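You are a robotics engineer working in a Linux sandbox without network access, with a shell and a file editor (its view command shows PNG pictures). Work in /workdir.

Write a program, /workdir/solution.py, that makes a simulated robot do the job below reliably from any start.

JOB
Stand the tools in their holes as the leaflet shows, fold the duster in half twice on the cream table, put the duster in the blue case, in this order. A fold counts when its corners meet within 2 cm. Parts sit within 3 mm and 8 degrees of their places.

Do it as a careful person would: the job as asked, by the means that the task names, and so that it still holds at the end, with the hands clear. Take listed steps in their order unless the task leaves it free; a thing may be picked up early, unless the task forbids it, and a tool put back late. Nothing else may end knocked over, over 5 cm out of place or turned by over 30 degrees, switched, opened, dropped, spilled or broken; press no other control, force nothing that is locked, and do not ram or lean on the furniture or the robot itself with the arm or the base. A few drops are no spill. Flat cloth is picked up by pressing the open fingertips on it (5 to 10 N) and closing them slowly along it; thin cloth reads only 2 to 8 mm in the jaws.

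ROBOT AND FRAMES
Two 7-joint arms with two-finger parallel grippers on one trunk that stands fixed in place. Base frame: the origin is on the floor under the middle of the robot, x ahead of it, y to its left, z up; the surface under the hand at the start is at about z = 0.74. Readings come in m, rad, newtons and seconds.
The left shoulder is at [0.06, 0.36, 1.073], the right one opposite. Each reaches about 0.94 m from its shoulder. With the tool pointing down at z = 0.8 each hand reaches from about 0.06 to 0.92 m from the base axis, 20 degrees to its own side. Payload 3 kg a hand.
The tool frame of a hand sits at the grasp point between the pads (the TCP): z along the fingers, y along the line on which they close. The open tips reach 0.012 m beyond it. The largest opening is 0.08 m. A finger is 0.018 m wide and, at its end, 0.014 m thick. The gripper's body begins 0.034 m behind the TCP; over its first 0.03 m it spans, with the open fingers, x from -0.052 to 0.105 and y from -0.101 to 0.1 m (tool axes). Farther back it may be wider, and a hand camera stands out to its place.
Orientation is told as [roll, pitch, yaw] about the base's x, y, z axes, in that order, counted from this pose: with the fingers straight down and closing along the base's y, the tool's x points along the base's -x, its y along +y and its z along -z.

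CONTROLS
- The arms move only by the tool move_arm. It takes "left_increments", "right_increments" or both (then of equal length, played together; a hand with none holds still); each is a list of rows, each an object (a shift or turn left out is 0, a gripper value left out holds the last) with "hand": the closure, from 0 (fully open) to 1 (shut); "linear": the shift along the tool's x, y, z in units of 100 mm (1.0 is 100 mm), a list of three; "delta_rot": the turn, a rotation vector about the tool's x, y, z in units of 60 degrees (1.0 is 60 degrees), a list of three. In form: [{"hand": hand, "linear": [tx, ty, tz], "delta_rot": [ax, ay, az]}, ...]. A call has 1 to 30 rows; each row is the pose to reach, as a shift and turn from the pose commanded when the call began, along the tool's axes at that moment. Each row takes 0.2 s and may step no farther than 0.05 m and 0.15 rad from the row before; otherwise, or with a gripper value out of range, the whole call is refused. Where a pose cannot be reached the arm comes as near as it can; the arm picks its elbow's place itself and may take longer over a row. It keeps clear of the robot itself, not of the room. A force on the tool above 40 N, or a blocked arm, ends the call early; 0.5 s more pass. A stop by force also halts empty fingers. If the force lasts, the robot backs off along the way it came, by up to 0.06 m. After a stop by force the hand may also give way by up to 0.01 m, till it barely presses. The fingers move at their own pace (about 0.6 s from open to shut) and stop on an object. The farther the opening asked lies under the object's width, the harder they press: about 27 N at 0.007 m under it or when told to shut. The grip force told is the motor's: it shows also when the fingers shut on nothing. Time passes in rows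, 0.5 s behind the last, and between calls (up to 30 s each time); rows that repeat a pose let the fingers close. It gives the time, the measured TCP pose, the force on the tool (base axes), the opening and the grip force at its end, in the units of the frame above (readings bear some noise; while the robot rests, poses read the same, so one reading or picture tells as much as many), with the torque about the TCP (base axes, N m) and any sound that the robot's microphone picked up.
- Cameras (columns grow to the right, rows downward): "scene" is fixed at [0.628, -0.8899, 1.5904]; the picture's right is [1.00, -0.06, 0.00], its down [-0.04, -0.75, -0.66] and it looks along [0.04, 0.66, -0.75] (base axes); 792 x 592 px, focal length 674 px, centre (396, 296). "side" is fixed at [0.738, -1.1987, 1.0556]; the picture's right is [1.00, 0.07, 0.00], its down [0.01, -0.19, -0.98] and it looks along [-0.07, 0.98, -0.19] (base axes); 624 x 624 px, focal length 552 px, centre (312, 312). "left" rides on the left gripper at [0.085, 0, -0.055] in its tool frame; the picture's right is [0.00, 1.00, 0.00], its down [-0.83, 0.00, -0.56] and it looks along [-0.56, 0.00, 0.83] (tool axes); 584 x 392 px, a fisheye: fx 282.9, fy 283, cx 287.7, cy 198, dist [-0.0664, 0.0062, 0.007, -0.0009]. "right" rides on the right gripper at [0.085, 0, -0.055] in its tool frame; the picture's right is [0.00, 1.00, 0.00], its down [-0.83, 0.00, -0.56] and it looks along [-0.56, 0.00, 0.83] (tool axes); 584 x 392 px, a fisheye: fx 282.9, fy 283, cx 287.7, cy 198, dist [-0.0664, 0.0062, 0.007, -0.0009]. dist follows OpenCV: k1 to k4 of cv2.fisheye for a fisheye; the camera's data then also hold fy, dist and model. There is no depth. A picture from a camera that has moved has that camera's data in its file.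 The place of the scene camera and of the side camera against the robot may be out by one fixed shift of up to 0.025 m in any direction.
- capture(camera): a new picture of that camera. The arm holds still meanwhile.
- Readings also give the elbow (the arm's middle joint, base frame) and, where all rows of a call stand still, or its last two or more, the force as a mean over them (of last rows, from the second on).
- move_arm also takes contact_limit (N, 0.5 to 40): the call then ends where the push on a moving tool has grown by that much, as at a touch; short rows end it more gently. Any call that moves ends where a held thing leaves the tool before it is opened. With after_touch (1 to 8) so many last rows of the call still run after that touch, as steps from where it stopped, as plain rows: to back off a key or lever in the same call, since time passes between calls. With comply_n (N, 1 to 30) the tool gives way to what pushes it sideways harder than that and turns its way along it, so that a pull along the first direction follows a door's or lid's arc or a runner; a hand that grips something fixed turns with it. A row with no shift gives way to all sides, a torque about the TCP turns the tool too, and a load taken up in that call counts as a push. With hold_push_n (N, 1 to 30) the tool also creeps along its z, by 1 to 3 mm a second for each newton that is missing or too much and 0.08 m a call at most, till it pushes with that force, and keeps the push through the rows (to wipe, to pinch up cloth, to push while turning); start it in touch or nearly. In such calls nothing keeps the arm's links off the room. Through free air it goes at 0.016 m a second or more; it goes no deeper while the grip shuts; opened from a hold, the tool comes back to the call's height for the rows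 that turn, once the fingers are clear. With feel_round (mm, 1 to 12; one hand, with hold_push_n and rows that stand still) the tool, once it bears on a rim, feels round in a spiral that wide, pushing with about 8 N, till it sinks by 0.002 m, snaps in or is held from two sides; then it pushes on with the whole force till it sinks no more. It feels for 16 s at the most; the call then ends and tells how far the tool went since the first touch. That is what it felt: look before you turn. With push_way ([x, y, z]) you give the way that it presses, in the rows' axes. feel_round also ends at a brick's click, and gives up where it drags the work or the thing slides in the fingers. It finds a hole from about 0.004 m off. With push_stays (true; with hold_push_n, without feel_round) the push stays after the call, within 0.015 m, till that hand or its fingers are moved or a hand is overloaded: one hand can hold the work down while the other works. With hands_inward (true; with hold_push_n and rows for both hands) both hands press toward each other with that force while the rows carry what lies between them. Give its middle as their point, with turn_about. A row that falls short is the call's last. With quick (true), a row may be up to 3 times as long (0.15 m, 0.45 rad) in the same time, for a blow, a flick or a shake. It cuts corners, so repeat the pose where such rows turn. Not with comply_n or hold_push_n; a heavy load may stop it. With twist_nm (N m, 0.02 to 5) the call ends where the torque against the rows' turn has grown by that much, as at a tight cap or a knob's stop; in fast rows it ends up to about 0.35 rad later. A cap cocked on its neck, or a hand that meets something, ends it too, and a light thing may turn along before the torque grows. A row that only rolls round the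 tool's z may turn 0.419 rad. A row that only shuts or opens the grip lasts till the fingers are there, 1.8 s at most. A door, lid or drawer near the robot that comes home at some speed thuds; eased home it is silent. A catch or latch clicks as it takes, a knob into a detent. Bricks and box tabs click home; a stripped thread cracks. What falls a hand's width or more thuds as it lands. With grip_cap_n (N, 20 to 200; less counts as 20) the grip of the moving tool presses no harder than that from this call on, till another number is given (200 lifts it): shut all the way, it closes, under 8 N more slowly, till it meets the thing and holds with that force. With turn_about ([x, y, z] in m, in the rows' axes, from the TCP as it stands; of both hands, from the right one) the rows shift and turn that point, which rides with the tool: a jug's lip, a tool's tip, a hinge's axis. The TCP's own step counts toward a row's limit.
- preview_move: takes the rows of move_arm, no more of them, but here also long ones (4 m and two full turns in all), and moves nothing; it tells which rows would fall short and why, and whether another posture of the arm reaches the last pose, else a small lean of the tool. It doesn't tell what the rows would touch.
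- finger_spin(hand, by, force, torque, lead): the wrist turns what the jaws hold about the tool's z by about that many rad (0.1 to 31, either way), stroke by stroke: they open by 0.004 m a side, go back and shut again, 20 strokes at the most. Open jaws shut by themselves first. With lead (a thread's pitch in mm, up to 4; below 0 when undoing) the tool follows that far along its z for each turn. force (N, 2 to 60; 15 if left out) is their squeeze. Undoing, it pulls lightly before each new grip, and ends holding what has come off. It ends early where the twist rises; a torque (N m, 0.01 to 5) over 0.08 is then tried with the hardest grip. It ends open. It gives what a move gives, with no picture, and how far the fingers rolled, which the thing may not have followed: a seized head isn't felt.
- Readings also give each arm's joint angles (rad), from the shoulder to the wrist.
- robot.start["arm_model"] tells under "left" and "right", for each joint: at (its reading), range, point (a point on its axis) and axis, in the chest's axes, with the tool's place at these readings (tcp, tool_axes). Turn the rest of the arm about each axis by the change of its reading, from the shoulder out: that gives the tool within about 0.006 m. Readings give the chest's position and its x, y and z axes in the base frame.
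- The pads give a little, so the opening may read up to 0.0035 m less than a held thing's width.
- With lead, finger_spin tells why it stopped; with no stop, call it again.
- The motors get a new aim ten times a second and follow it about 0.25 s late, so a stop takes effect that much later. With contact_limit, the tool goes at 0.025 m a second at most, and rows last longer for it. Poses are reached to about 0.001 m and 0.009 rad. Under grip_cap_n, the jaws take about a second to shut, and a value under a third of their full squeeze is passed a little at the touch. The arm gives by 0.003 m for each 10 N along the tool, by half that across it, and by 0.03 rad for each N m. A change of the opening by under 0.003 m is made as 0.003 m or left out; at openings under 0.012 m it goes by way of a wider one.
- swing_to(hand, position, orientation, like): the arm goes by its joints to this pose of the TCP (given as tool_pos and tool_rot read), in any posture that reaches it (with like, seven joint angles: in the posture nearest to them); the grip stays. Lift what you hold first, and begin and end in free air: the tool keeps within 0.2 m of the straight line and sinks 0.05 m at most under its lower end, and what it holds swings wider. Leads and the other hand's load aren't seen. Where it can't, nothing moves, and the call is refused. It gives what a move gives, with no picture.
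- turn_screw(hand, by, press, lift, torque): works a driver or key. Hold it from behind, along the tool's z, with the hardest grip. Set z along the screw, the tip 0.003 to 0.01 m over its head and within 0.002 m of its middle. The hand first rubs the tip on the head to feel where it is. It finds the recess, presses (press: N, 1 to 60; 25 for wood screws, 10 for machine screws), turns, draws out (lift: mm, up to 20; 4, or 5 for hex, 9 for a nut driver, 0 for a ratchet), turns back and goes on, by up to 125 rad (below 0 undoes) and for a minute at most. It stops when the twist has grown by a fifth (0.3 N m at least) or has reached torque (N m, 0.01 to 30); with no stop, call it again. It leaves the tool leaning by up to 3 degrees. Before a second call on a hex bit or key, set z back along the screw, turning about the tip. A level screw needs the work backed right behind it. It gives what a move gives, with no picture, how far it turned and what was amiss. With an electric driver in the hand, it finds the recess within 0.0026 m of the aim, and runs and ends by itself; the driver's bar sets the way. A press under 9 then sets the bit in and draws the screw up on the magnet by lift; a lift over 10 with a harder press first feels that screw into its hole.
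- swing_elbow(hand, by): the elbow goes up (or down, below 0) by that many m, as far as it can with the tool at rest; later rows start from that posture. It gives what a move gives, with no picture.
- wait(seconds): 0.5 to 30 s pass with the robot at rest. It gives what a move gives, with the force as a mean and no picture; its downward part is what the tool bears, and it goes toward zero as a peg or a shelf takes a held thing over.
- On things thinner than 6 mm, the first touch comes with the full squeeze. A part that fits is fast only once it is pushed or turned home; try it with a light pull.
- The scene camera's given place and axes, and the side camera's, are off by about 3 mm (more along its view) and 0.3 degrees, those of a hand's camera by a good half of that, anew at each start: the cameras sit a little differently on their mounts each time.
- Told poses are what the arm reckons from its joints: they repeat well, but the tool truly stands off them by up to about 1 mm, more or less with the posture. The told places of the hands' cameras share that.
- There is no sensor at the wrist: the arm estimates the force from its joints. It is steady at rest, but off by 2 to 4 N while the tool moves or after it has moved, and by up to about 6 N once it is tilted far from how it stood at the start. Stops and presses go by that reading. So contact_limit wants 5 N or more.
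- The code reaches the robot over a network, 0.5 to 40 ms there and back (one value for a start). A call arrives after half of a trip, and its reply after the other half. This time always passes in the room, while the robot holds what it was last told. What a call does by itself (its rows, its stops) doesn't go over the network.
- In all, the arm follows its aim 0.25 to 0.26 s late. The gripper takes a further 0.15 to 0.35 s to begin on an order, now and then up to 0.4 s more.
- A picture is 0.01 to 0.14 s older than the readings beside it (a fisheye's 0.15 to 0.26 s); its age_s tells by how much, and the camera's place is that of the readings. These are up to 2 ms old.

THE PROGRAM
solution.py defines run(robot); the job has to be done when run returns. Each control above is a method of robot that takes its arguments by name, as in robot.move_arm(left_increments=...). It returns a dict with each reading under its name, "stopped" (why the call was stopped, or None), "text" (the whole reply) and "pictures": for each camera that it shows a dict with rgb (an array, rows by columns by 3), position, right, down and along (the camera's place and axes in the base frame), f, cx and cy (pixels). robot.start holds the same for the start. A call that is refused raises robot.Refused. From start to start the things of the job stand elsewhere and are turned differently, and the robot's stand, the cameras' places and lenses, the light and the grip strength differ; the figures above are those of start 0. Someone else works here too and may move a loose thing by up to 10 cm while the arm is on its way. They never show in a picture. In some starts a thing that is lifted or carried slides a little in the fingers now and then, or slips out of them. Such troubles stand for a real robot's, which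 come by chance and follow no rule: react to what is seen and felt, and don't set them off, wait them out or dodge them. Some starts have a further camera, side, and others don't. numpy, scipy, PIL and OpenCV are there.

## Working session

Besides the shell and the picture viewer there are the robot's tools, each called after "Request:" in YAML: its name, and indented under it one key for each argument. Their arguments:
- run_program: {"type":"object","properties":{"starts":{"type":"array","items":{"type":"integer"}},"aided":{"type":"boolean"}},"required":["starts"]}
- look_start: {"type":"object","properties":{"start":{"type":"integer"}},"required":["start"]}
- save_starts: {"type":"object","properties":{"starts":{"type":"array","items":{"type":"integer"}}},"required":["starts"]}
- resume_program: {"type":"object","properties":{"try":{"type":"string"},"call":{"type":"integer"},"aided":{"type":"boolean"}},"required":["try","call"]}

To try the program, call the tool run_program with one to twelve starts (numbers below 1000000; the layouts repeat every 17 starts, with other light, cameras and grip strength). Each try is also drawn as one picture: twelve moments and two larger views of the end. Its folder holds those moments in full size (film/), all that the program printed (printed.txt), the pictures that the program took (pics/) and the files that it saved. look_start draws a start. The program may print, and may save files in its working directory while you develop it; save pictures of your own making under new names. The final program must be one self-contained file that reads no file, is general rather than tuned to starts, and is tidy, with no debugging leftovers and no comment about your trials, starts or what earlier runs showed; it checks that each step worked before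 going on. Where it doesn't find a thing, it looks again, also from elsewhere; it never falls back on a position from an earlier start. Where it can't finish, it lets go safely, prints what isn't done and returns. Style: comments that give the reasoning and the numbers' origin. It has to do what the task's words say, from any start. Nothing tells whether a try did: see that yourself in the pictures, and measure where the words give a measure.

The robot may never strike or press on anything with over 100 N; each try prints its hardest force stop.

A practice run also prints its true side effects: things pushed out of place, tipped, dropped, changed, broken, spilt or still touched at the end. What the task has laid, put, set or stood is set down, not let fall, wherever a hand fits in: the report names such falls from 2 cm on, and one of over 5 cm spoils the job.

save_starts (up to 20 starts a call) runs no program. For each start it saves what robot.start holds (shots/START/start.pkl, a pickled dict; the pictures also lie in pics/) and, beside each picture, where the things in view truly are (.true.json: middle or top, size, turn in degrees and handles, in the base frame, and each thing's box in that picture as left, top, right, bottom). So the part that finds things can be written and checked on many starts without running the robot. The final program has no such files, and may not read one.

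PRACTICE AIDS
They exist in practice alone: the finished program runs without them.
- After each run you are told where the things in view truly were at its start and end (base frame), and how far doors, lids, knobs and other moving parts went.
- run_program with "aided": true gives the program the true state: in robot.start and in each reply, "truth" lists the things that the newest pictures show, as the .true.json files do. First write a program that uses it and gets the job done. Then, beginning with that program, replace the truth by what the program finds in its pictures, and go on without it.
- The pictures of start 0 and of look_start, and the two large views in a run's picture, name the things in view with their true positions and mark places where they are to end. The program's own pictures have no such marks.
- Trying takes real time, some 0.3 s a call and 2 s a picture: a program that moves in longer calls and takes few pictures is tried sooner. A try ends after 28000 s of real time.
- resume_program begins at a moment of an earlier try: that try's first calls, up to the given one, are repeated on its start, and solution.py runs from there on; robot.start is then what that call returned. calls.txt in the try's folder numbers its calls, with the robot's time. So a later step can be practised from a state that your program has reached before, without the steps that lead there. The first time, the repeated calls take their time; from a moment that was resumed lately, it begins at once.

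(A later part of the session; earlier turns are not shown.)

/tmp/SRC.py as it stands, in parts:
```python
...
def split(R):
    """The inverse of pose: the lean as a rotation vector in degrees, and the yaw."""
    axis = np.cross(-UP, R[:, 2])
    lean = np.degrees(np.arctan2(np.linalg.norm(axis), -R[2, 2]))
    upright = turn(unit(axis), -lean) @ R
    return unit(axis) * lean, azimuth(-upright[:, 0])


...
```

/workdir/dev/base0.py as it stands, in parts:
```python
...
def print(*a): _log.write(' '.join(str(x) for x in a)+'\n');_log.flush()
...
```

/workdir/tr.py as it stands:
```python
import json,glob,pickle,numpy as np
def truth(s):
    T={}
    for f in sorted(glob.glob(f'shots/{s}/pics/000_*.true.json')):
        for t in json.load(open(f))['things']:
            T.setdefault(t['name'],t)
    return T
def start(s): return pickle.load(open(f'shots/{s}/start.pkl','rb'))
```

Request:
run_program:
  starts: [0,1,2,3,4,5]
  aided: true

```text
start 0: the program ran to its end; ended at 514 s after 346 calls; force stops 0; side effects: none; picture: runs/023_start0/film.png
truly, at the start (base frame, m): blue case middle [0.539, -0.242, 0.753], turned 122.0 degrees; oiler middle [0.638, 0.034, 0.778], turned -115.0 degrees; drill chuck middle [0.712, -0.083, 0.766], turned 164.0 degrees; brass arbor middle [0.765, -0.104, 0.767], turned 131.0 degrees; chip brush middle [0.583, -0.033, 0.787], turned -45.0 degrees; marking crayon middle [0.677, -0.127, 0.781], turned -45.0 degrees; tommy bar middle [0.631, -0.081, 0.778], turned -45.0 degrees; duster middle [0.742, -0.396, 0.761], its own corners [[0.752, -0.294, 0.741], [0.797, -0.377, 0.741], [0.753, -0.467, 0.789], [0.679, -0.347, 0.75]], 22% lying open; cream table top [0.993, -0.47, 0.74], turned -45.0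 degrees; blue case inside top [0.558, -0.23, 0.744], turned 122.0 degrees; tool block middle [0.641, -0.091, 0.749], turned -45.0 degrees
truly, at the end (base frame, m): blue case middle [0.538, -0.244, 0.753], turned 122.0 degrees; oiler middle [0.499, -0.357, 0.784], turned 75.0 degrees; drill chuck middle [0.479, -0.326, 0.772], turned -76.0 degrees; brass arbor middle [0.461, -0.298, 0.773], turned -50.0 degrees; chip brush middle [0.445, -0.272, 0.787], turned -65.0 degrees; marking crayon middle [0.431, -0.25, 0.781], turned -135.0 degrees; tommy bar middle [0.353, -0.25, 0.746], turned 93.0 degrees; duster middle [0.742, -0.396, 0.761], its own corners [[0.752, -0.294, 0.741], [0.797, -0.377, 0.741], [0.753, -0.467, 0.789], [0.679, -0.347, 0.75]], 22% lying open; cream table top [0.993, -0.47, 0.74], turned -45.0 degrees; blue case inside top [0.557, -0.232, 0.744], turned 122.0 degrees; tool block middle [0.641, -0.091, 0.749], turned -45.0 degrees; leaflet middle [1.028, -0.249, 0.873], turned -53.0 degrees

start 1: the program ran to its end; ended at 325 s after 215 calls; force stops 0; side effects: none; picture: runs/023_start1/film.png
truly, at the start (base frame, m): blue case middle [0.568, -0.175, 0.753], turned -147.0 degrees; oiler middle [0.672, 0.031, 0.778], turned 37.0 degrees; drill chuck middle [0.724, -0.018, 0.766], turned 129.0 degrees; brass arbor middle [0.653, 0.096, 0.767], turned 30.0 degrees; chip brush middle [0.583, 0.038, 0.787], turned -45.0 degrees; marking crayon middle [0.677, -0.056, 0.781], turned -45.0 degrees; tommy bar middle [0.631, -0.011, 0.778], turned -45.0 degrees; duster middle [0.742, -0.326, 0.761], its own corners [[0.752, -0.223, 0.741], [0.797, -0.306, 0.741], [0.753, -0.396, 0.789], [0.679, -0.277, 0.75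]], 22% lying open; cream table top [0.993, -0.4, 0.74], turned -45.0 degrees; blue case inside top [0.555, -0.155, 0.744], turned -147.0 degrees; tool block middle [0.641, -0.02, 0.749], turned -45.0 degrees
truly, at the end (base frame, m): blue case middle [0.568, -0.175, 0.753], turned -147.0 degrees; oiler middle [0.682, -0.211, 0.784], turned -62.0 degrees; drill chuck middle [0.65, -0.232, 0.772], turned 30.0 degrees; brass arbor middle [0.623, -0.25, 0.773], turned -110.0 degrees; chip brush middle [0.598, -0.267, 0.787], turned -77.0 degrees; marking crayon middle [0.575, -0.28, 0.781], turned -65.0 degrees; tommy bar middle [0.554, -0.296, 0.778], turned -65.0 degrees; duster middle [0.742, -0.326, 0.761], its own corners [[0.752, -0.223, 0.741], [0.797, -0.306, 0.741], [0.753, -0.396, 0.789], [0.679, -0.277, 0.75]], 22% lying open; cream table top [0.993, -0.4, 0.74], turned -45.0 degrees; blue case inside top [0.556, -0.155, 0.744], turned -147.0 degrees; tool block middle [0.641, -0.02, 0.749], turned -45.0 degrees

start 2: the program ran to its end; ended at 432 s after 286 calls; force stops 0; side effects: none; picture: runs/023_start2/film.png
truly, at the start (base frame, m): blue case middle [0.539, -0.249, 0.753], turned 62.0 degrees; oiler middle [0.575, 0.049, 0.778], turned 8.0 degrees; drill chuck middle [0.722, -0.067, 0.766], turned -166.0 degrees; brass arbor middle [0.655, 0.139, 0.767], turned -58.0 degrees; chip brush middle [0.58, 0.004, 0.787], turned -40.0 degrees; marking crayon middle [0.682, -0.082, 0.781], turned -40.0 degrees; tommy bar middle [0.633, -0.041, 0.778], turned -40.0 degrees; duster middle [0.703, -0.362, 0.762], its own corners [[0.692, -0.26, 0.743], [0.762, -0.342, 0.741], [0.701, -0.425, 0.794], [0.628, -0.316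, 0.768]], 22% lying open; cream table top [0.958, -0.435, 0.74], turned -45.0 degrees; blue case inside top [0.56, -0.259, 0.744], turned 62.0 degrees; tool block middle [0.643, -0.049, 0.749], turned -40.0 degrees
truly, at the end (base frame, m): blue case middle [0.539, -0.249, 0.753], turned 62.0 degrees; oiler middle [0.422, -0.272, 0.784], turned -22.0 degrees; drill chuck middle [0.44, -0.239, 0.772], turned -36.0 degrees; brass arbor middle [0.455, -0.209, 0.773], turned 83.0 degrees; chip brush middle [0.468, -0.183, 0.787], turned -90.0 degrees; marking crayon middle [0.482, -0.159, 0.781], turned 120.0 degrees; tommy bar middle [0.492, -0.135, 0.778], turned 110.0 degrees; duster middle [0.703, -0.362, 0.762], its own corners [[0.692, -0.26, 0.743], [0.762, -0.342, 0.741], [0.701, -0.425, 0.794], [0.628, -0.316, 0.768]], 22% lying open; cream table top [0.958, -0.435, 0.74], turned -45.0 degrees; blue case inside top [0.56, -0.259, 0.744], turned 62.0 degrees; tool block middle [0.643, -0.049, 0.749], turned -40.0 degrees

start 3: the program ran to its end; ended at 415 s after 288 calls; force stops 0; side effects: none; picture: runs/023_start3/film.png
truly, at the start (base frame, m): blue case middle [0.455, -0.21, 0.753], turned 31.0 degrees; oiler middle [0.58, -0.033, 0.778], turned -86.0 degrees; drill chuck middle [0.467, 0.01, 0.766], turned -67.0 degrees; brass arbor middle [0.588, 0.136, 0.767], turned -123.0 degrees; chip brush middle [0.497, -0.022, 0.787], turned -45.0 degrees; marking crayon middle [0.591, -0.117, 0.781], turned -45.0 degrees; tommy bar middle [0.546, -0.071, 0.778], turned -45.0 degrees; duster middle [0.61, -0.317, 0.759], its own corners [[0.64, -0.204, 0.744], [0.671, -0.294, 0.741], [0.599, -0.395, 0.741], [0.489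, -0.349, 0.741]], 29% lying open; cream table top [0.887, -0.435, 0.74], turned -45.0 degrees; blue case inside top [0.467, -0.23, 0.744], turned 31.0 degrees; tool block middle [0.555, -0.081, 0.749], turned -45.0 degrees
truly, at the end (base frame, m): blue case middle [0.455, -0.21, 0.753], turned 31.0 degrees; oiler middle [0.342, -0.169, 0.784], turned 153.0 degrees; drill chuck middle [0.374, -0.15, 0.772], turned 113.0 degrees; brass arbor middle [0.403, -0.133, 0.773], turned 8.0 degrees; chip brush middle [0.428, -0.117, 0.787], turned -36.0 degrees; marking crayon middle [0.451, -0.104, 0.781], turned 96.0 degrees; tommy bar middle [0.473, -0.092, 0.778], turned 68.0 degrees; duster middle [0.61, -0.317, 0.759], its own corners [[0.64, -0.204, 0.744], [0.671, -0.294, 0.741], [0.599, -0.395, 0.741], [0.489, -0.349, 0.741]], 29% lying open; cream table top [0.887, -0.435, 0.74], turned -45.0 degrees; blue case inside top [0.467, -0.23, 0.744], turned 31.0 degrees; tool block middle [0.555, -0.081, 0.749], turned -45.0 degrees

start 4: the program ran to its end; ended at 403 s after 284 calls; force stops 0; side effects: none; picture: runs/023_start4/film.png
truly, at the start (base frame, m): blue case middle [0.447, -0.242, 0.753], turned -46.0 degrees; oiler middle [0.524, -0.049, 0.784], turned -44.0 degrees; drill chuck middle [0.635, -0.088, 0.766], turned 68.0 degrees; brass arbor middle [0.616, -0.138, 0.773], turned -44.0 degrees; chip brush middle [0.499, -0.025, 0.787], turned -44.0 degrees; marking crayon middle [0.595, -0.117, 0.781], turned -44.0 degrees; tommy bar middle [0.548, -0.073, 0.778], turned -44.0 degrees; duster middle [0.62, -0.355, 0.755], its own corners [[0.659, -0.246, 0.741], [0.687, -0.33, 0.741], [0.621, -0.457, 0.741],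 [0.51, -0.356, 0.741]], 33% lying open; cream table top [0.923, -0.47, 0.74], turned -45.0 degrees; blue case inside top [0.43, -0.258, 0.744], turned -46.0 degrees; tool block middle [0.558, -0.082, 0.749], turned -44.0 degrees; leaflet middle [0.941, -0.218, 0.873], turned -50.0 degrees
truly, at the end (base frame, m): blue case middle [0.445, -0.242, 0.753], turned -46.0 degrees; oiler middle [0.46, -0.124, 0.784], turned 36.0 degrees; drill chuck middle [0.485, -0.151, 0.772], turned 21.0 degrees; brass arbor middle [0.508, -0.174, 0.773], turned -24.0 degrees; chip brush middle [0.529, -0.195, 0.787], turned -64.0 degrees; marking crayon middle [0.548, -0.214, 0.781], turned -83.0 degrees; tommy bar middle [0.566, -0.233, 0.778], turned 7.0 degrees; duster middle [0.62, -0.355, 0.755], its own corners [[0.659, -0.246, 0.741], [0.687, -0.33, 0.741], [0.621, -0.457, 0.741], [0.51, -0.356, 0.741]], 33% lying open; cream table top [0.923, -0.47, 0.74], turned -45.0 degrees; blue case inside top [0.429, -0.258, 0.744], turned -46.0 degrees; tool block middle [0.558, -0.082, 0.749], turned -44.0 degrees; leaflet middle [0.941, -0.218, 0.873], turned -50.0 degrees

start 5: the program ran to its end; ended at 416 s after 277 calls; force stops 0; side effects: none; picture: runs/023_start5/film.png
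truly, at the start (base frame, m): blue case middle [0.493, -0.043, 0.753], turned -39.0 degrees; oiler middle [0.631, 0.256, 0.778], turned -125.0 degrees; drill chuck middle [0.619, 0.073, 0.772], turned -45.0 degrees; brass arbor middle [0.7, 0.069, 0.767], turned -169.0 degrees; chip brush middle [0.547, 0.144, 0.787], turned -45.0 degrees; marking crayon middle [0.641, 0.05, 0.781], turned -45.0 degrees; tommy bar middle [0.596, 0.095, 0.778], turned -45.0 degrees; duster middle [0.705, -0.142, 0.759], its own corners [[0.704, -0.045, 0.741], [0.761, -0.122, 0.741], [0.708, -0.202, 0.741], [0.665, -0.069, 0.754]], 22% lying open; cream table top [0.958, -0.293, 0.74], turned -45.0 degrees; blue case inside top [0.479, -0.061, 0.744], turned -39.0 degrees; tool block middle [0.605, 0.086, 0.749], turned -45.0 degrees
truly, at the end (base frame, m): blue case middle [0.493, -0.04, 0.753], turned -40.0 degrees; oiler middle [0.493, 0.079, 0.784], turned 84.0 degrees; drill chuck middle [0.523, 0.056, 0.772], turned -25.0 degrees; brass arbor middle [0.7, 0.069, 0.767], turned -169.0 degrees; chip brush middle [0.571, 0.016, 0.787], turned -53.0 degrees; marking crayon middle [0.592, -0.001, 0.781], turned -56.0 degrees; tommy bar middle [0.611, -0.018, 0.778], turned -5.0 degrees; duster middle [0.705, -0.142, 0.759], its own corners [[0.704, -0.045, 0.741], [0.761, -0.122, 0.741], [0.708, -0.202, 0.741], [0.665, -0.069, 0.754]], 22% lying open; cream table top [0.958, -0.293, 0.74], turned -45.0 degrees; blue case inside top [0.478, -0.058, 0.744], turned -40.0 degrees; tool block middle [0.605, 0.086, 0.749], turned -45.0 degrees; leaflet middle [0.963, -0.055, 0.873], turned -46.0 degrees
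```

```bash
cd /workdir; for s in 0 5; do echo == $s; cut -c1-260 runs/023_start$s/log.txt | grep -v "^  coarse" | sed "s/'centre'/c/g"; done
```

```text
== 0
case [ 0.5403 -0.2419  0.    ] 124 0.9090497493743896
case fit [ 0.5383 -0.2443  0.    ] 122.3 0.99 [0.539, -0.242, 0.753] 122.0
mount [ 2.8  1.2 -1.3] [-0.04 -0.02 -0.  ] rms 0.15 [6, 6, 5]
grip oiler (0.045, 0, np.int64(200), np.int64(30)) room 0.0046 0.0050
pin oiler [0.6363 0.0346 0.74  ] 1.00 1.00 [0.638, 0.034, 0.778]
grip oiler (0.045, 0, np.int64(200), np.int64(30)) room 0.0046 0.0050
grasp 0.023 [ 0.0001 -0.0005 -0.0003] [ 1.2  1.2 -0.2]
holes {0: array([-0.3,  0.6]), 1: array([-0.3,  0.5]), 2: array([-0.2,  0.6]), 3: array([-0.3,  0.7]), 4: array([-0.3,  0.6]), 5: array([-0.3,  0.9])}
down True foot 0.7471 [3.8 0.4 0.6] 0.023 [0.0012 0.    ]
seated? oiler [-1.5 -0.8] 0.96 {'name': 'oiler', c: [0.499, -0.355, 0.784], 'size': [0.023, 0.023, 0.076], 'yaw': 75.0, 'tilt': 0, 'foot_top_z': [0.746, 0.822]}
grip drill chuck (0.039, 20, np.int64(200), np.int64(330)) room 0.0046 0.0048
pin drill chuck [ 0.7102 -0.082   0.74  ] 0.84 0.79 [0.712, -0.083, 0.766]
grip drill chuck (0.039, 20, np.int64(210), np.int64(330)) room 0.0045 0.0048
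grasp 0.0197 [ 0.     -0.0001 -0.0001] [ 1.9 -1.8  1.5]
holes {1: array([ 0.2, -0.6]), 2: array([ 0.2, -0.3]), 3: array([ 0.2, -0.4])}
down False foot 0.7648 [ 0.2 -0.9 -1.5] 0.0197 [0.0006 0.0001]
[112] ! right p [ 0.4807 -0.3272  0.7847] off [ 0.0008 -0.0036 -0.019 ] ang 0.8 q [-0.955  0.518  0.881  2.56  -1.824  0.513  2.073] F [ 1.   1.3 -1.8] stopped in row 10 (right hand): it sank and bears again, or is held from two sides; the commanded pose is no
feel foot 0.7458 [ 1.   1.3 -1.8] 0.0197 [ 0.0014 -0.0035] stopped in row 10 (right hand): it sank and bears again, or is held from two sides; the commanded pose is now the measured one
seated? drill chuck [5.5 1.5] 0.69 {'name': 'drill chuck', c: [0.479, -0.326, 0.772], 'size': [0.019, 0.019, 0.052], 'yaw': -76.0, 'tilt': 0, 'foot_top_z': [0.746, 0.798]}
SETBACK 119 the drill chuck does not stand in its hole
grip drill chuck (0.039, 20, np.int64(330), np.int64(330)) room 0.0048 0.0048
pin drill chuck [ 0.4792 -0.3243  0.74  ] 0.11 0.07 [0.479, -0.326, 0.772]
SETBACK 143 the drill chuck is no longer where it was
grip drill chuck (0.039, 20, np.int64(330), np.int64(330)) room 0.0048 0.0048
pin drill chuck [ 0.4924 -0.3329  0.74  ] 0.53 0.35 [0.479, -0.326, 0.772]
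SETBACK 168 the drill chuck is no longer where it was
grip drill chuck (0.039, 20, np.int64(330), np.int64(330)) room 0.0048 0.0048
pin drill chuck [ 0.4909 -0.3334  0.74  ] 0.53 0.32 [0.479, -0.326, 0.772]
SETBACK 193 the drill chuck is no longer where it was
grip brass arbor (0.039, 0, np.int64(150), np.int64(330)) room 0.0047 0.0048
pin brass arbor [ 0.7635 -0.1028  0.74  ] 0.95 0.90 [0.765, -0.104, 0.767]
grip brass arbor (0.039, 0, np.int64(150), np.int64(330)) room 0.0047 0.0048
grasp 0.0151 [-0.0001 -0.0003  0.0003] [ 0.3 -1.2 -0.4]
holes {1: array([-0.9, -1.8]), 2: array([-0.5, -1.9]), 3: array([-0.3, -1.9]), 4: array([-0.3, -1.9]), 5: array([-0.3, -1.7])}
down True foot 0.7471 [ 3.2 -0.5 -0.3] 0.0151 [ 0.0004 -0.0005]
seated? brass arbor [4.8 3. ] 0.79 {'name': 'brass arbor', c: [0.461, -0.298, 0.773], 'size': [0.015, 0.015, 0.054], 'yaw': -50.0, 'tilt': 0, 'foot_top_z': [0.746, 0.8]}
SETBACK 243 the brass arbor does not stand in its hole
grip brass arbor (0.039, 0, np.int64(30), np.int64(330)) room 0.0050 0.0048
pin brass arbor [ 0.6641 -0.3592  0.74  ] 0.37 0.27 [0.461, -0.298, 0.773]
SETBACK 266 the brass arbor is no longer where it was
grip brass arbor (0.039, 0, np.int64(30), np.int64(330)) room 0.0050 0.0048
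pin brass arbor [ 0.6635 -0.3602  0.74  ] 0.36 0.30 [0.461, -0.298, 0.773]
SETBACK 290 the brass arbor is no longer where it was
grip brass arbor (0.039, 0, np.int64(30), np.int64(330)) room 0.0050 0.0048
pin brass arbor [ 0.6632 -0.3602  0.74  ] 0.37 0.28 [0.461, -0.298, 0.773]
SETBACK 313 the brass arbor is no longer where it was
grip chip brush (0.056, 0, np.int64(60), np.int64(40)) room 0.0050 0.0050
pin chip brush [ 0.5813 -0.0325  0.746 ] 0.80 0.63 [0.583, -0.033, 0.787]
grip chip brush (0.056, 0, np.int64(60), np.int64(40)) room 0.0050 0.0050
grasp 0.0127 [-0.0002  0.0001 -0.0004] [0.  0.4 0. ]
holes {3: array([-0.2,  0.1]), 4: array([-0.1,  0.1]), 5: array([-0.2,  0.2])}
down True foot 0.7472 [ 0.4 -0.3  0.9] 0.0127 [-0.      0.0002]
seated? chip brush [-0.5  0.2] 0.96 {'name': 'chip brush', c: [0.445, -0.272, 0.787], 'size': [0.014, 0.014, 0.082], 'yaw': -65.0, 'tilt': 0, 'foot_top_z': [0.746, 0.828]}
grip marking crayon (0.052, 10, np.int64(50), np.int64(320)) room 0.0050 0.0047
pin marking crayon [ 0.6756 -0.1264  0.746 ] 1.00 1.00 [0.677, -0.127, 0.781]
grip marking crayon (0.052, 10, np.int64(50), np.int64(320)) room 0.0050 0.0047
grasp 0.0092 [ 0.0001 -0.0005  0.0001] [0.5 0.3 0.7]
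holes {4: array([ 0.3, -0.5]), 5: array([ 0.4, -0.3])}
down True foot 0.7460 [1.6 0.5 0.2] 0.0092 [-0.0005  0.0002]
seated? marking crayon [1.  0.5] 0.97 {'name': 'marking crayon', c: [0.431, -0.25, 0.781], 'size': [0.01, 0.01, 0.07], 'yaw': -135.0, 'tilt': 0, 'foot_top_z': [0.746, 0.816]}
grip tommy bar (0.057, 0, np.int64(60), np.int64(330)) room 0.0050 0.0048
pin tommy bar [ 0.6302 -0.0804  0.746 ] 0.94 0.93 [0.631, -0.081, 0.778]
grip tommy bar (0.057, 0, np.int64(60), np.int64(330)) room 0.0050 0.0048
grasp 0.0138 [ 0.0004 -0.0002 -0.0006] [ 1.  -0.8  1.4]
holes {5: array([0.3, 0.6])}
holes {5: array([0.1, 0.4])}
holes {5: array([0.3, 0.1])}
holes {5: array([0.1, 0.7])}
seated? tommy bar [-1.   0.5] 0.01 {'name': 'tommy bar', c: [0.353, -0.25, 0.746], 'size': [0.014, 0.014, 0.064], 'yaw': 93.0, 'tilt': 85, 'foot_top_z': [0.733, 0.759]}
SETBACK 425 the tommy bar does not stand in its hole
grip tommy bar (0.057, 0, np.int64(60), np.int64(330)) room 0.0050 0.0048
pin tommy bar [ 0.352  -0.1925  0.74  ] 0.12 0.03 [0.353, -0.25, 0.746]
SETBACK 448 the tommy bar is no longer where it was
grip tommy bar (0.057, 0, np.int64(60), np.int64(330)) room 0.0050 0.0048
pin tommy bar [ 0.3545 -0.1915  0.74  ] 0.12 0.03 [0.353, -0.25, 0.746]
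SETBACK 473 the tommy bar is no longer where it was
grip tommy bar (0.057, 0, np.int64(60), np.int64(330)) room 0.0050 0.0048
pin tommy bar [ 0.3523 -0.1927  0.74  ] 0.12 0.03 [0.353, -0.25, 0.746]
SETBACK 498 the tommy bar is no longer where it was
END 514.5
== 5
case [ 0.4962 -0.0473  0.    ] 320 0.8974533677101135
case fit [ 0.4951 -0.0423  0.    ] 320.6 0.97 [0.493, -0.043, 0.753] -39.0
mount [ 1.8 -0.2  0.8] [ 0.05  0.   -0.  ] rms 0.21 [5, 6, 6]
grip oiler (0.045, -20, np.int64(200), np.int64(50)) room 0.0046 0.0049
pin oiler [0.6299 0.2571 0.74  ] 0.99 0.99 [0.631, 0.256, 0.778]
grip oiler (0.045, -20, np.int64(200), np.int64(50)) room 0.0046 0.0049
grasp 0.0225 [-0.0005 -0.0003 -0.0001] [-2.3 -2.2  2.1]
holes {0: array([ 0.1, -0.6]), 1: array([ 0.5, -0.5]), 2: array([ 0.4, -0.4]), 3: array([ 0.4, -0.7]), 4: array([ 0.5, -0.6]), 5: array([ 0.3, -0.7])}
down True foot 0.7465 [-1.6 -1.4 -0.3] 0.0225 [-0.0002 -0.0004]
seated? oiler [-1.7 -1. ] 0.90 {'name': 'oiler', c: [0.493, 0.076, 0.784], 'size': [0.023, 0.023, 0.076], 'yaw': 84.0, 'tilt': 0, 'foot_top_z': [0.746, 0.822]}
grip drill chuck (0.045, 10, np.int64(100), np.int64(110)) room 0.0049 0.0049
pin drill chuck [0.6188 0.0744 0.746 ] 0.87 0.85 [0.619, 0.073, 0.772]
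grip drill chuck (0.042, 10, np.int64(90), np.int64(110)) room 0.0047 0.0049
grasp 0.0195 [-0.0004  0.0002  0.0004] [-1.3 -0.9  2. ]
holes {1: array([0.2, 0.5]), 2: array([-0.1,  0.7]), 3: array([-0.1,  0.7]), 4: array([0. , 0.6])}
down False foot 0.7632 [-2.4 -1.7 -0.3] 0.0195 [-0.0003  0.0004]
[109] ! right p [0.5231 0.0574 0.7881] off [ 0.0005  0.0028 -0.0175] ang 0.3 q [ 0.286  0.703  0.421  1.955 -0.215  0.492 -1.127] F [-2.1 -1.1  0.9] stopped in row 10 (right hand): it sank and bears again, or is held from two sides; the commanded pose is now t
feel foot 0.7457 [-2.1 -1.1  0.9] 0.0195 [0.0002 0.0032] stopped in row 10 (right hand): it sank and bears again, or is held from two sides; the commanded pose is now the measured one
seated? drill chuck [2.2 5.7] 0.35 {'name': 'drill chuck', c: [0.523, 0.056, 0.772], 'size': [0.019, 0.019, 0.052], 'yaw': -25.0, 'tilt': 0, 'foot_top_z': [0.746, 0.798]}
SETBACK 115 the drill chuck does not stand in its hole
grip drill chuck (0.045, 0, np.int64(10), np.int64(100)) room -0.0033 0.0032
pin drill chuck [0.5176 0.0737 0.74  ] 0.54 0.40 [0.523, 0.056, 0.772]
SETBACK 140 the drill chuck is no longer where it was
grip drill chuck (0.045, 0, np.int64(30), np.int64(100)) room -0.0005 0.0032
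pin drill chuck [0.515  0.0768 0.746 ] 0.43 0.18 [0.523, 0.056, 0.772]
SETBACK 163 the drill chuck is no longer where it was
grip drill chuck (0.045, 0, np.int64(10), np.int64(100)) room -0.0033 0.0032
pin drill chuck [0.5169 0.0718 0.746 ] 0.45 0.24 [0.523, 0.056, 0.772]
SETBACK 187 the drill chuck is no longer where it was
grip brass arbor (0.039, 0, np.int64(190), np.int64(110)) room 0.0046 0.0049
pin brass arbor [0.7005 0.07   0.74  ] 0.99 0.97 [0.7, 0.069, 0.767]
grip brass arbor (0.039, 0, np.int64(180), np.int64(110)) room 0.0047 0.0049
SETBACK 214 the hand met something over the brass arbor
grip brass arbor (0.039, 0, np.int64(200), np.int64(110)) room 0.0046 0.0049
pin brass arbor [0.7007 0.0702 0.74  ] 0.96 0.95 [0.7, 0.069, 0.767]
grip brass arbor (0.039, 0, np.int64(190), np.int64(110)) room 0.0046 0.0049
SETBACK 247 the hand met something over the brass arbor
grip brass arbor (0.039, 0, np.int64(190), np.int64(110)) room 0.0046 0.0049
pin brass arbor [0.7005 0.0702 0.74  ] 1.00 0.99 [0.7, 0.069, 0.767]
grip brass arbor (0.039, 0, np.int64(180), np.int64(110)) room 0.0047 0.0049
SETBACK 278 the hand met something over the brass arbor
grip brass arbor (0.039, 0, np.int64(200), np.int64(110)) room 0.0046 0.0049
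pin brass arbor [0.7005 0.0701 0.74  ] 0.99 0.98 [0.7, 0.069, 0.767]
grip brass arbor (0.039, 0, np.int64(190), np.int64(110)) room 0.0046 0.0049
SETBACK 309 the hand met something over the brass arbor
grip chip brush (0.056, 0, np.int64(80), np.int64(70)) room 0.0050 0.0050
pin chip brush [0.5471 0.1455 0.746 ] 0.91 0.85 [0.547, 0.144, 0.787]
grip chip brush (0.056, 0, np.int64(80), np.int64(70)) room 0.0050 0.0050
grasp 0.0125 [-0.0004  0.0012  0.0002] [-2.1 -1.2 -1.3]
holes {2: array([-0.2,  4. ]), 3: array([-0.2,  3.7]), 4: array([-0.2,  3.3]), 5: array([-0.2,  3. ])}
down True foot 0.7474 [-1.3 -1.3  0.1] 0.0125 [0.0005 0.0001]
seated? chip brush [ 0.2 -0.8] 0.88 {'name': 'chip brush', c: [0.571, 0.016, 0.787], 'size': [0.014, 0.014, 0.082], 'yaw': -53.0, 'tilt': 0, 'foot_top_z': [0.746, 0.828]}
grip marking crayon (0.052, 10, np.int64(140), np.int64(120)) room 0.0048 0.0048
pin marking crayon [0.6414 0.0515 0.746 ] 1.00 1.00 [0.641, 0.05, 0.781]
grip marking crayon (0.052, 10, np.int64(130), np.int64(120)) room 0.0048 0.0048
grasp 0.0091 [ 0.0006  0.0004 -0.0005] [-1.2  0.6 -0.5]
holes {4: array([-0.7, -0.2]), 5: array([-0.5, -0.5])}
down True foot 0.7470 [-1.9 -0.7 -0.4] 0.0091 [0.0002 0.0001]
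seated? marking crayon [0.8 1.2] 1.00 {'name': 'marking crayon', c: [0.592, -0.001, 0.781], 'size': [0.01, 0.01, 0.07], 'yaw': -56.0, 'tilt': 0, 'foot_top_z': [0.746, 0.816]}
grip tommy bar (0.057, 0, np.int64(70), np.int64(110)) room 0.0050 0.0049
pin tommy bar [0.5963 0.0965 0.746 ] 0.94 0.94 [0.596, 0.095, 0.778]
grip tommy bar (0.057, 0, np.int64(70), np.int64(110)) room 0.0050 0.0049
grasp 0.0134 [ 0.0003  0.     -0.0009] [-1.8 -0.7  1.1]
holes {1: array([-0.1,  0.1]), 5: array([-0.2, -0.6])}
down True foot 0.7471 [-1.6 -0.8 -1.1] 0.0136 [-0.0002  0.0002]
seated? tommy bar [0.  0.5] 0.77 {'name': 'tommy bar', c: [0.611, -0.018, 0.778], 'size': [0.014, 0.014, 0.064], 'yaw': -5.0, 'tilt': 0, 'foot_top_z': [0.746, 0.81]}
END 415.9
```

```bash
cd /workdir; for s in 1 2 3 4; do echo == $s; cut -c1-200 runs/023_start$s/log.txt | grep -v "^  coarse\|^grip\|^pin" | sed "s/{'name.*'centre'//g; s/'size.*//"; done
```

```text
== 1
case [ 0.5653 -0.1745  0.    ] 212 0.8925850987434387
case fit [ 0.5677 -0.1744  0.    ] 212.7 0.94 [0.568, -0.175, 0.753] -147.0
mount [-0.4  0.7  2.8] [ 0.05 -0.    0.  ] rms 0.38 [6, 6, 6]
grasp 0.023 [0.0004 0.0001 0.0004] [ 0.3 -0.1  1.2]
holes {0: array([-0.2, -0.2]), 1: array([-0.1, -0.1]), 2: array([0., 0.])}
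down True foot 0.7469 [ 0.7 -1.3  2.6] 0.023 [-0.0001 -0.0003]
seated? oiler [ 1.2 -0.5] 0.90 : [0.682, -0.211, 0.784], 
grasp 0.0196 [-0.0004  0.0005  0.0001] [0.4 1.3 0.6]
holes {1: array([0.7, 0.7]), 2: array([0.8, 0.8]), 3: array([0.7, 0.8])}
down True foot 0.7477 [ 0.2 -0.7  0.7] 0.0196 [-0.0007  0.0004]
seated? drill chuck [-1.2  3.8] 0.53 : [0.65, -0.232, 0.772], 
SETBACK 106 the drill chuck does not stand in its hole
SETBACK 132 the drill chuck is no longer where it was
SETBACK 157 the drill chuck is no longer where it was
SETBACK 180 the drill chuck is no longer where it was
grasp 0.0152 [ 0.0002  0.0001 -0.0004] [0.5 0.1 1.7]
holes {2: array([ 0.4, -0.2]), 3: array([ 0.4, -0.2]), 4: array([ 0.5, -0.2]), 5: array([ 0.3, -0.2])}
down False foot 0.7651 [-1.2  0.5  1.4] 0.0152 [-0. -0.]
[226] ! right p [ 0.624  -0.2496  0.7844] off [-0.0001 -0.0005 -0.0193] ang 0.4 q [-0.377  0.661  0.539  2.075 -0.627  0.565 -0.084] F [0.  1.8 2.5] stopped in row 10 (right hand): it sank and bears a
feel foot 0.7458 [0.  1.8 2.5] 0.0152 [-0.0001 -0.0005] stopped in row 10 (right hand): it sank and bears again, or is held from two sides; the commanded pose is now the measured one
seated? brass arbor [-2.   2.5] 0.76 : [0.623, -0.25, 0.773], 
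grasp 0.0126 [-0.      0.0003  0.0006] [2.4 1.  3.5]
holes {3: array([-0.1, -0.1]), 4: array([0., 0.]), 5: array([-0.2, -0.2])}
down True foot 0.7464 [-0.1  1.1  3. ] 0.0124 [0.0001 0.    ]
seated? chip brush [-0.5 -0.5] 0.96 : [0.598, -0.267, 0.787], 
grasp 0.0094 [-0.     -0.0003  0.0006] [0.8 1.9 0.7]
holes {4: array([0.1, 0.1]), 5: array([0.2, 0. ])}
down False foot 0.7643 [0.9 0.4 2.5] 0.0094 [ 0.0002 -0.0007]
[288] ! right p [ 0.576  -0.2799  0.7983] off [-0.0003  0.0009 -0.0186] ang 0.3 q [-0.445  0.496  0.49   2.37  -0.524  0.227 -0.218] F [ 0.9 -0.9  2. ] stopped in row 10 (right hand): it sank and bear
feel foot 0.7457 [ 0.9 -0.9  2. ] 0.0094 [-0.0001  0.0002] stopped in row 10 (right hand): it sank and bears again, or is held from two sides; the commanded pose is now the measured one
seated? marking crayon [-1.  2.] 1.00 : [0.575, -0.28, 0.781], 
grasp 0.014 [-0.      0.0004 -0.0005] [0.8 0.3 1.3]
holes {5: array([-0.3, -0.2])}
down True foot 0.7470 [0.1 1.2 2.3] 0.014 [ 0.0006 -0.0002]
seated? tommy bar [-0.2  0.7] 0.82 : [0.554, -0.296, 0.778], 
END 324.7
== 2
case [ 0.5444 -0.2497  0.    ] 60 0.872268557548523
case fit [ 0.5391 -0.249   0.    ] 61.9 0.89 [0.539, -0.249, 0.753] 62.0
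mount [ 0.2  0.5 -0.5] [-0.01  0.04  0.01] rms 0.27 [6, 5, 6]
grasp 0.0224 [0.0007 0.0003 0.0002] [ 1.2 -2.4  0.1]
holes {0: array([ 0.2, -0. ]), 3: array([ 0.8, -0.1]), 4: array([0.3, 0.3]), 5: array([0.6, 0.2])}
down True foot 0.7469 [ 1.6 -1.7  0.9] 0.0224 [ 0.0002 -0.0002]
seated? oiler [-1.5  0.8] 0.92 : [0.422, -0.272, 0.784], 
grasp 0.0195 [ 0.0001  0.0002 -0.0007] [-0.3  0.1  1.1]
holes {1: array([0.2, 0.4]), 2: array([0.3, 0.3]), 3: array([0.3, 0.4]), 4: array([0.4, 0.3]), 5: array([0.6, 0.4])}
down True foot 0.7470 [-0.5 -2.4  0.2] 0.0195 [-0.0006  0.0004]
seated? drill chuck [-2.8  0.8] 0.20 : [0.44, -0.239, 0.772], 
SETBACK 112 the drill chuck does not stand in its hole
SETBACK 139 the drill chuck is no longer where it was
SETBACK 162 the drill chuck is no longer where it was
SETBACK 186 the drill chuck is no longer where it was
grasp 0.0152 [0.0003 0.0004 0.0008] [-0.1 -0.8 -1.1]
holes {2: array([-0.5, -0.6]), 3: array([-0.4, -0.4]), 4: array([-0.1, -0.4]), 5: array([-0.3, -0.4])}
down False foot 0.7653 [-0.7 -0.3 -0.4] 0.0151 [0.0001 0.    ]
[232] ! right p [ 0.4529 -0.2101  0.7859] off [-0.0021 -0.0004 -0.0192] ang 0.3 q [ 0.068  0.311  0.23   2.621 -0.314  0.23  -3.07 ] F [ 1.  -0.2 -0.4] stopped in row 10 (right hand): it sank and bear
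feel foot 0.7461 [ 1.  -0.2 -0.4] 0.0151 [-0.002  -0.0004] stopped in row 10 (right hand): it sank and bears again, or is held from two sides; the commanded pose is now the measured one
seated? brass arbor [-5.5  2.8] 0.67 : [0.455, -0.209, 0.773], 
SETBACK 238 the brass arbor does not stand in its hole
SETBACK 264 the brass arbor is no longer where it was
SETBACK 288 the brass arbor is no longer where it was
SETBACK 313 the brass arbor is no longer where it was
grasp 0.0126 [ 0.0004 -0.0003 -0.0005] [-1.9  0.8  0.4]
holes {3: array([0.3, 0.2]), 4: array([0.4, 0.4]), 5: array([0.3, 0.3])}
down True foot 0.7467 [ 0.6 -0.9 -0.6] 0.0126 [ 0.0002 -0.0001]
seated? chip brush [-1.5 -0.3] 0.86 : [0.468, -0.183, 0.787], 
grasp 0.0091 [ 0.0006 -0.0001  0.0001] [1.1 1.3 0.7]
holes {4: array([0.1, 0. ]), 5: array([0.3, 0. ])}
down False foot 0.7649 [ 0.1 -1.4  0.7] 0.0091 [-0.0009 -0.0002]
[391] ! right p [ 0.4811 -0.1591  0.7983] off [ 0.      0.     -0.0187] ang 0.4 q [ 0.361  0.333  0.072  2.491 -0.08   0.325 -3.154] F [ 0.7 -0.8  0.1] stopped in row 10 (right hand): it sank and bear
feel foot 0.7462 [ 0.7 -0.8  0.1] 0.0091 [-0.0009 -0.0002] stopped in row 10 (right hand): it sank and bears again, or is held from two sides; the commanded pose is now the measured one
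seated? marking crayon [-1.8  1. ] 0.99 : [0.482, -0.159, 0.781], 
grasp 0.0138 [-0.0005 -0.0003 -0.0003] [ 2.1  0.3 -1.3]
holes {5: array([-0.4, -0. ])}
holes {5: array([-0. ,  0.1])}
holes {5: array([-0.4, -0. ])}
holes {5: array([-0.2, -0.1])}
seated? tommy bar [-2.   0.8] 0.75 : [0.492, -0.135, 0.778], 
END 431.5
== 3
case [ 0.4583 -0.2082  0.    ] 32 0.9043120741844177
case fit [ 0.4549 -0.2069  0.    ] 31.2 0.91 [0.455, -0.21, 0.753] 31.0
mount [-1.3 -1.6  0.8] [ 0.02 -0.08 -0.01] rms 0.37 [6, 5, 6]
grasp 0.0229 [0.     0.0003 0.0004] [1.  0.4 1.8]
holes {0: array([0.3, 0.4]), 1: array([0.5, 0. ]), 2: array([0.5, 0.6]), 5: array([1.5, 1. ])}
down True foot 0.7474 [ 0.1 -1.8  2.2] 0.0226 [0.0004 0.    ]
seated? oiler [-0.2 -0.8] 0.96 : [0.342, -0.169, 0.784], 
grasp 0.0195 [-0.0003 -0.0003 -0.0005] [1.9 2.  0.3]
holes {1: array([-0.6, -0.5]), 2: array([-0.5, -0.5]), 3: array([-0.4, -0.5])}
down True foot 0.7474 [ 0.3 -1.7  0.4] 0.0195 [0.0004 0.0001]
seated? drill chuck [-2.5  4.5] 0.38 : [0.374, -0.15, 0.772], 
SETBACK 107 the drill chuck does not stand in its hole
SETBACK 132 the drill chuck is no longer where it was
SETBACK 155 the drill chuck is no longer where it was
SETBACK 178 the drill chuck is no longer where it was
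grasp 0.0152 [ 0.0005  0.0003 -0.0003] [-0.3 -0.5  1.9]
holes {2: array([-0.1,  0.1]), 3: array([-0.1, -0. ]), 4: array([0.1, 0. ]), 5: array([0.1, 0.1])}
down True foot 0.7470 [ 0.8 -0.6  1.1] 0.0152 [0.0003 0.0001]
seated? brass arbor [-1.3  3. ] 0.49 : [0.403, -0.133, 0.773], 
SETBACK 226 the brass arbor does not stand in its hole
grasp 0.0015 [ 0.0004  0.0003 -0.0003] [-0.3 -1.1  1.4]
SETBACK 258 the brass arbor is not between the pads
SETBACK 281 the brass arbor is no longer where it was
SETBACK 304 the brass arbor is no longer where it was
grasp 0.0127 [-0.0007  0.0005 -0.0003] [ 0.8 -0.2  0.7]
holes {3: array([0.3, 0.7]), 4: array([0.4, 0.7]), 5: array([0.5, 0.7])}
down False foot 0.7643 [ 1.4 -0.1  2.3] 0.0124 [0.0003 0.0005]
[346] ! right p [ 0.4287 -0.117   0.8009] off [ 0.0003 -0.0005 -0.0191] ang 0.5 q [ 1.176  0.335 -0.506  2.548  0.464  0.346 -1.148] F [ 0.  -0.3  1.6] stopped in row 10 (right hand): it sank and bear
feel foot 0.7452 [ 0.  -0.3  1.6] 0.0124 [ 0.0006 -0.    ] stopped in row 10 (right hand): it sank and bears again, or is held from two sides; the commanded pose is now the measured one
seated? chip brush [-0.8  0. ] 0.89 : [0.428, -0.117, 0.787], 
grasp 0.0093 [ 0.0002 -0.0001  0.    ] [-0.3 -0.8 -0.4]
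holes {4: array([-0.7, -0.9]), 5: array([-0.6, -0.8])}
down True foot 0.7474 [2.5 0.8 2.5] 0.0093 [0.001  0.0001]
seated? marking crayon [-1.2  1.8] 1.00 : [0.451, -0.104, 0.781], 
grasp 0.0139 [ 0.0008 -0.0001  0.0004] [ 1.5 -0.7  2.2]
holes {5: array([0. , 0.3])}
holes {5: array([0.3, 0.2])}
holes {5: array([0.1, 0.3])}
holes {5: array([-0.,  0.])}
seated? tommy bar [-1. -1.] 0.76 : [0.473, -0.092, 0.778], 
END 415.2
== 4
case [ 0.4486 -0.2446  0.    ] 312 0.8897050023078918
case fit [ 0.4488 -0.2411  0.    ] 313.7 0.98 [0.447, -0.242, 0.753] -46.0
mount [ 0.6  0.2 -1.5] [0.01 0.01 0.  ] rms 0.13 [5, 6, 6]
grasp 0.0226 [-0.0002  0.0003 -0.0001] [0.2 0.3 0.4]
holes {0: array([0.5, 0. ]), 1: array([0.6, 0.1]), 2: array([0.7, 0.2]), 3: array([0.8, 0.1]), 4: array([0.9, 0. ]), 5: array([1.1, 0.1])}
down True foot 0.7470 [0.3 0.4 1.5] 0.0226 [ 0.     -0.0004]
seated? oiler [-0.5 -1.3] 0.95 : [0.462, -0.123, 0.784], 
grasp 0.0194 [-0.0005  0.0001  0.0005] [ 0.4 -2.3 -0.1]
holes {1: array([-0.3,  0.4]), 2: array([-0.2,  0.4]), 3: array([-0.3,  0.4])}
down False foot 0.7636 [-0.8 -2.3  0.2] 0.0194 [ 0.0002 -0.0001]
[101] ! right p [ 0.4855 -0.1514  0.7849] off [-0.0026 -0.0027 -0.0182] ang 0.3 q [-0.367  0.52   0.691  2.461  0.086  0.297 -1.749] F [-1.1  0.8  0.3] stopped in row 10 (right hand): it sank and bear
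feel foot 0.7454 [-1.1  0.8  0.3] 0.019 [-0.0024 -0.0028] stopped in row 10 (right hand): it sank and bears again, or is held from two sides; the commanded pose is now the measured one
seated? drill chuck [-0.2  1.5] 0.23 : [0.485, -0.151, 0.772], 
SETBACK 107 the drill chuck does not stand in its hole
SETBACK 131 the drill chuck is no longer where it was
SETBACK 154 the drill chuck is no longer where it was
SETBACK 177 the drill chuck is no longer where it was
grasp 0.0153 [0.0001 0.0001 0.0005] [-0.1 -0.5  0.6]
holes {2: array([-2.4, -0.1]), 3: array([-2.4, -0. ]), 4: array([-2.1,  0.1]), 5: array([-2. , -0.2])}
down True foot 0.7470 [-0.4 -0.9  0.5] 0.0153 [ 0.0002 -0.0003]
seated? brass arbor [3.8 3.5] 0.57 : [0.508, -0.174, 0.773], 
SETBACK 224 the brass arbor does not stand in its hole
SETBACK 247 the brass arbor is no longer where it was
SETBACK 271 the brass arbor is no longer where it was
SETBACK 294 the brass arbor is no longer where it was
grasp 0.0126 [-0.0003  0.0002 -0.0004] [ 0.6 -0.5  1. ]
holes {3: array([ 0.4, -0. ]), 4: array([0.7, 0.1]), 5: array([0.9, 0.3])}
down True foot 0.7461 [-0.6 -1.   0.2] 0.0124 [-0.     -0.0001]
seated? chip brush [ 0.  -0.5] 0.89 : [0.529, -0.196, 0.787], 
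grasp 0.0094 [ 0.0001 -0.0002 -0.0001] [ 0.5 -1.1  0.2]
holes {4: array([-0.1,  0.6]), 5: array([0.3, 0.6])}
down False foot 0.7645 [-0.8 -1.2  1.1] 0.0094 [0.0002 0.0001]
[364] ! right p [ 0.5465 -0.2134  0.7979] off [-0.0022 -0.0003 -0.0185] ang 0.7 q [ 0.105  0.415  0.164  2.344  0.272  0.407 -1.911] F [ 1.7 -0.5  0.3] stopped in row 10 (right hand): it sank and bear
feel foot 0.7460 [ 1.7 -0.5  0.3] 0.0094 [-0.002  -0.0002] stopped in row 10 (right hand): it sank and bears again, or is held from two sides; the commanded pose is now the measured one
seated? marking crayon [1. 1.] 0.99 : [0.548, -0.214, 0.781], 
grasp 0.0138 [0.     0.0003 0.0003] [-0.6 -1.   1.5]
holes {5: array([0.3, 0. ])}
holes {5: array([0.1, 0.1])}
holes {5: array([-0.1, -0. ])}
holes {5: array([-0.1,  0.1])}
seated? tommy bar [1.2 1. ] 0.75 : [0.566, -0.233, 0.778], 
END 402.6
```

```bash
cd /workdir; cat > /tmp/a.py <<'E'
from tr import *
import glob,json
T=truth(5);
for k,v in T.items(): print(k,v)
print(sorted(int(d.split('/')[1]) for d in glob.glob('shots/*')))
E
python /tmp/a.py 2>&1 | cut -c1-330 || true; PYTHONPATH=. python /tmp/a.py | cut -c1-330; cat lay.py | head -30
```

```text
blue case {'name': 'blue case', 'centre': [0.493, -0.043, 0.753], 'size': [0.192, 0.24, 0.026], 'yaw': -39.0, 'tilt': 0, 'foot_top_z': [0.74, 0.766], 'box': [-12, -85, 189, 161]}
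oiler {'name': 'oiler', 'centre': [0.631, 0.256, 0.778], 'size': [0.023, 0.023, 0.076], 'yaw': -125.0, 'tilt': 0, 'foot_top_z': [0.74, 0.816], 'box': [246, 102, 271, 134]}
drill chuck {'name': 'drill chuck', 'centre': [0.619, 0.073, 0.772], 'size': [0.019, 0.019, 0.052], 'yaw': -45.0, 'tilt': 0, 'foot_top_z': [0.746, 0.798], 'box': [109, 109, 134, 133]}
brass arbor {'name': 'brass arbor', 'centre': [0.7, 0.069, 0.767], 'size': [0.015, 0.015, 0.054], 'yaw': -169.0, 'tilt': 0, 'foot_top_z': [0.74, 0.794], 'box': [124, 159, 146, 185]}
chip brush {'name': 'chip brush', 'centre': [0.547, 0.144, 0.787], 'size': [0.014, 0.014, 0.082], 'yaw': -45.0, 'tilt': 0, 'foot_top_z': [0.746, 0.828], 'box': [130, 50, 173, 75]}
marking crayon {'name': 'marking crayon', 'centre': [0.641, 0.05, 0.781], 'size': [0.01, 0.01, 0.07], 'yaw': -45.0, 'tilt': 0, 'foot_top_z': [0.746, 0.816], 'box': [95, 130, 121, 153]}
tommy bar {'name': 'tommy bar', 'centre': [0.596, 0.095, 0.778], 'size': [0.014, 0.014, 0.064], 'yaw': -45.0, 'tilt': 0, 'foot_top_z': [0.746, 0.81], 'box': [112, 96, 141, 118]}
duster {'name': 'duster', 'centre': [0.705, -0.142, 0.759], 'corners': [[0.622, -0.099, 0.741], [0.741, -0.229, 0.741], [0.786, -0.203, 0.742], [0.704, -0.045, 0.741]], 'top_z': 0.807, 'own_corners': [[0.704, -0.045, 0.741], [0.761, -0.122, 0.741], [0.708, -0.202, 0.741], [0.665, -0.069, 0.754]], 'lies_open': 0.22, 'box': [21, 1
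cream table {'name': 'cream table', 'top': [0.958, -0.293, 0.74], 'size': [1.29, 0.628], 'yaw': -45.0}
blue case inside {'name': 'blue case inside', 'top': [0.479, -0.061, 0.744], 'size': [0.182, 0.184], 'yaw': -39.0}
tool block {'name': 'tool block', 'centre': [0.605, 0.086, 0.749], 'size': [0.192, 0.048, 0.018], 'yaw': -45.0, 'tilt': 0, 'foot_top_z': [0.74, 0.758], 'box': [95, 32, 195, 166]}
[0, 1, 2, 3, 4, 5, 6, 7, 8, 9, 10, 11, 12, 13, 14, 15, 16]
blue case {'name': 'blue case', 'centre': [0.493, -0.043, 0.753], 'size': [0.192, 0.24, 0.026], 'yaw': -39.0, 'tilt': 0, 'foot_top_z': [0.74, 0.766], 'box': [-12, -85, 189, 161]}
oiler {'name': 'oiler', 'centre': [0.631, 0.256, 0.778], 'size': [0.023, 0.023, 0.076], 'yaw': -125.0, 'tilt': 0, 'foot_top_z': [0.74, 0.816], 'box': [246, 102, 271, 134]}
drill chuck {'name': 'drill chuck', 'centre': [0.619, 0.073, 0.772], 'size': [0.019, 0.019, 0.052], 'yaw': -45.0, 'tilt': 0, 'foot_top_z': [0.746, 0.798], 'box': [109, 109, 134, 133]}
brass arbor {'name': 'brass arbor', 'centre': [0.7, 0.069, 0.767], 'size': [0.015, 0.015, 0.054], 'yaw': -169.0, 'tilt': 0, 'foot_top_z': [0.74, 0.794], 'box': [124, 159, 146, 185]}
chip brush {'name': 'chip brush', 'centre': [0.547, 0.144, 0.787], 'size': [0.014, 0.014, 0.082], 'yaw': -45.0, 'tilt': 0, 'foot_top_z': [0.746, 0.828], 'box': [130, 50, 173, 75]}
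marking crayon {'name': 'marking crayon', 'centre': [0.641, 0.05, 0.781], 'size': [0.01, 0.01, 0.07], 'yaw': -45.0, 'tilt': 0, 'foot_top_z': [0.746, 0.816], 'box': [95, 130, 121, 153]}
tommy bar {'name': 'tommy bar', 'centre': [0.596, 0.095, 0.778], 'size': [0.014, 0.014, 0.064], 'yaw': -45.0, 'tilt': 0, 'foot_top_z': [0.746, 0.81], 'box': [112, 96, 141, 118]}
duster {'name': 'duster', 'centre': [0.705, -0.142, 0.759], 'corners': [[0.622, -0.099, 0.741], [0.741, -0.229, 0.741], [0.786, -0.203, 0.742], [0.704, -0.045, 0.741]], 'top_z': 0.807, 'own_corners': [[0.704, -0.045, 0.741], [0.761, -0.122, 0.741], [0.708, -0.202, 0.741], [0.665, -0.069, 0.754]], 'lies_open': 0.22, 'box': [21, 1
cream table {'name': 'cream table', 'top': [0.958, -0.293, 0.74], 'size': [1.29, 0.628], 'yaw': -45.0}
blue case inside {'name': 'blue case inside', 'top': [0.479, -0.061, 0.744], 'size': [0.182, 0.184], 'yaw': -39.0}
tool block {'name': 'tool block', 'centre': [0.605, 0.086, 0.749], 'size': [0.192, 0.048, 0.018], 'yaw': -45.0, 'tilt': 0, 'foot_top_z': [0.74, 0.758], 'box': [95, 32, 195, 166]}
[0, 1, 2, 3, 4, 5, 6, 7, 8, 9, 10, 11, 12, 13, 14, 15, 16]
from tr import *
U=np.array([1,-1,0])/2**.5;V=np.array([1,1,0])/2**.5
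SH={'R':np.array([.06,-.36]),'L':np.array([.06,.36])}
for s in range(17):
    T=truth(s);g=lambda n:np.array(T[n].get('centre',T[n].get('top')))
    O=g('cream table')-.645*U-.314*V;uv=lambda p:'%.2f,%.2f'%((p-O)@U,(p-O)@V)
    st=g('blue case')-g('blue case inside');a=np.degrees(np.arctan2(st@V,st@U));h=g('blue case')+st/np.linalg.norm(st[:2])*0.096
    o=f"{s} O={O[0]:.2f},{O[1]:.2f} case {uv(g('blue case'))} strip@{a:.0f} R{np.linalg.norm(h[:2]-SH['R']):.2f} L{np.linalg.norm(h[:2]-SH['L']):.2f} blk {uv(g('tool block'))} {T['tool block']['turn_deg']+45 if 'turn_deg' in T['tool block'] else ''} |"
    for n in('oiler','drill chuck','brass arbor','chip brush','marking crayon','tommy bar'):
        if n in T:o+=f" {np.linalg.norm(g(n)[:2]-SH['R']):.2f}/{np.linalg.norm(g(n)[:2]-SH['L']):.2f}"
        else:o+=' -'
    if 'blue work t-shirt' in T:
        c=np.array(T['blue work t-shirt']['corners']);o+=' shirt u>%.2f'%((c-O)@U).min()
    print(o)
print(T['tool block'],T['oiler'],T['leaflet'] if 'leaflet' in T else '')
```

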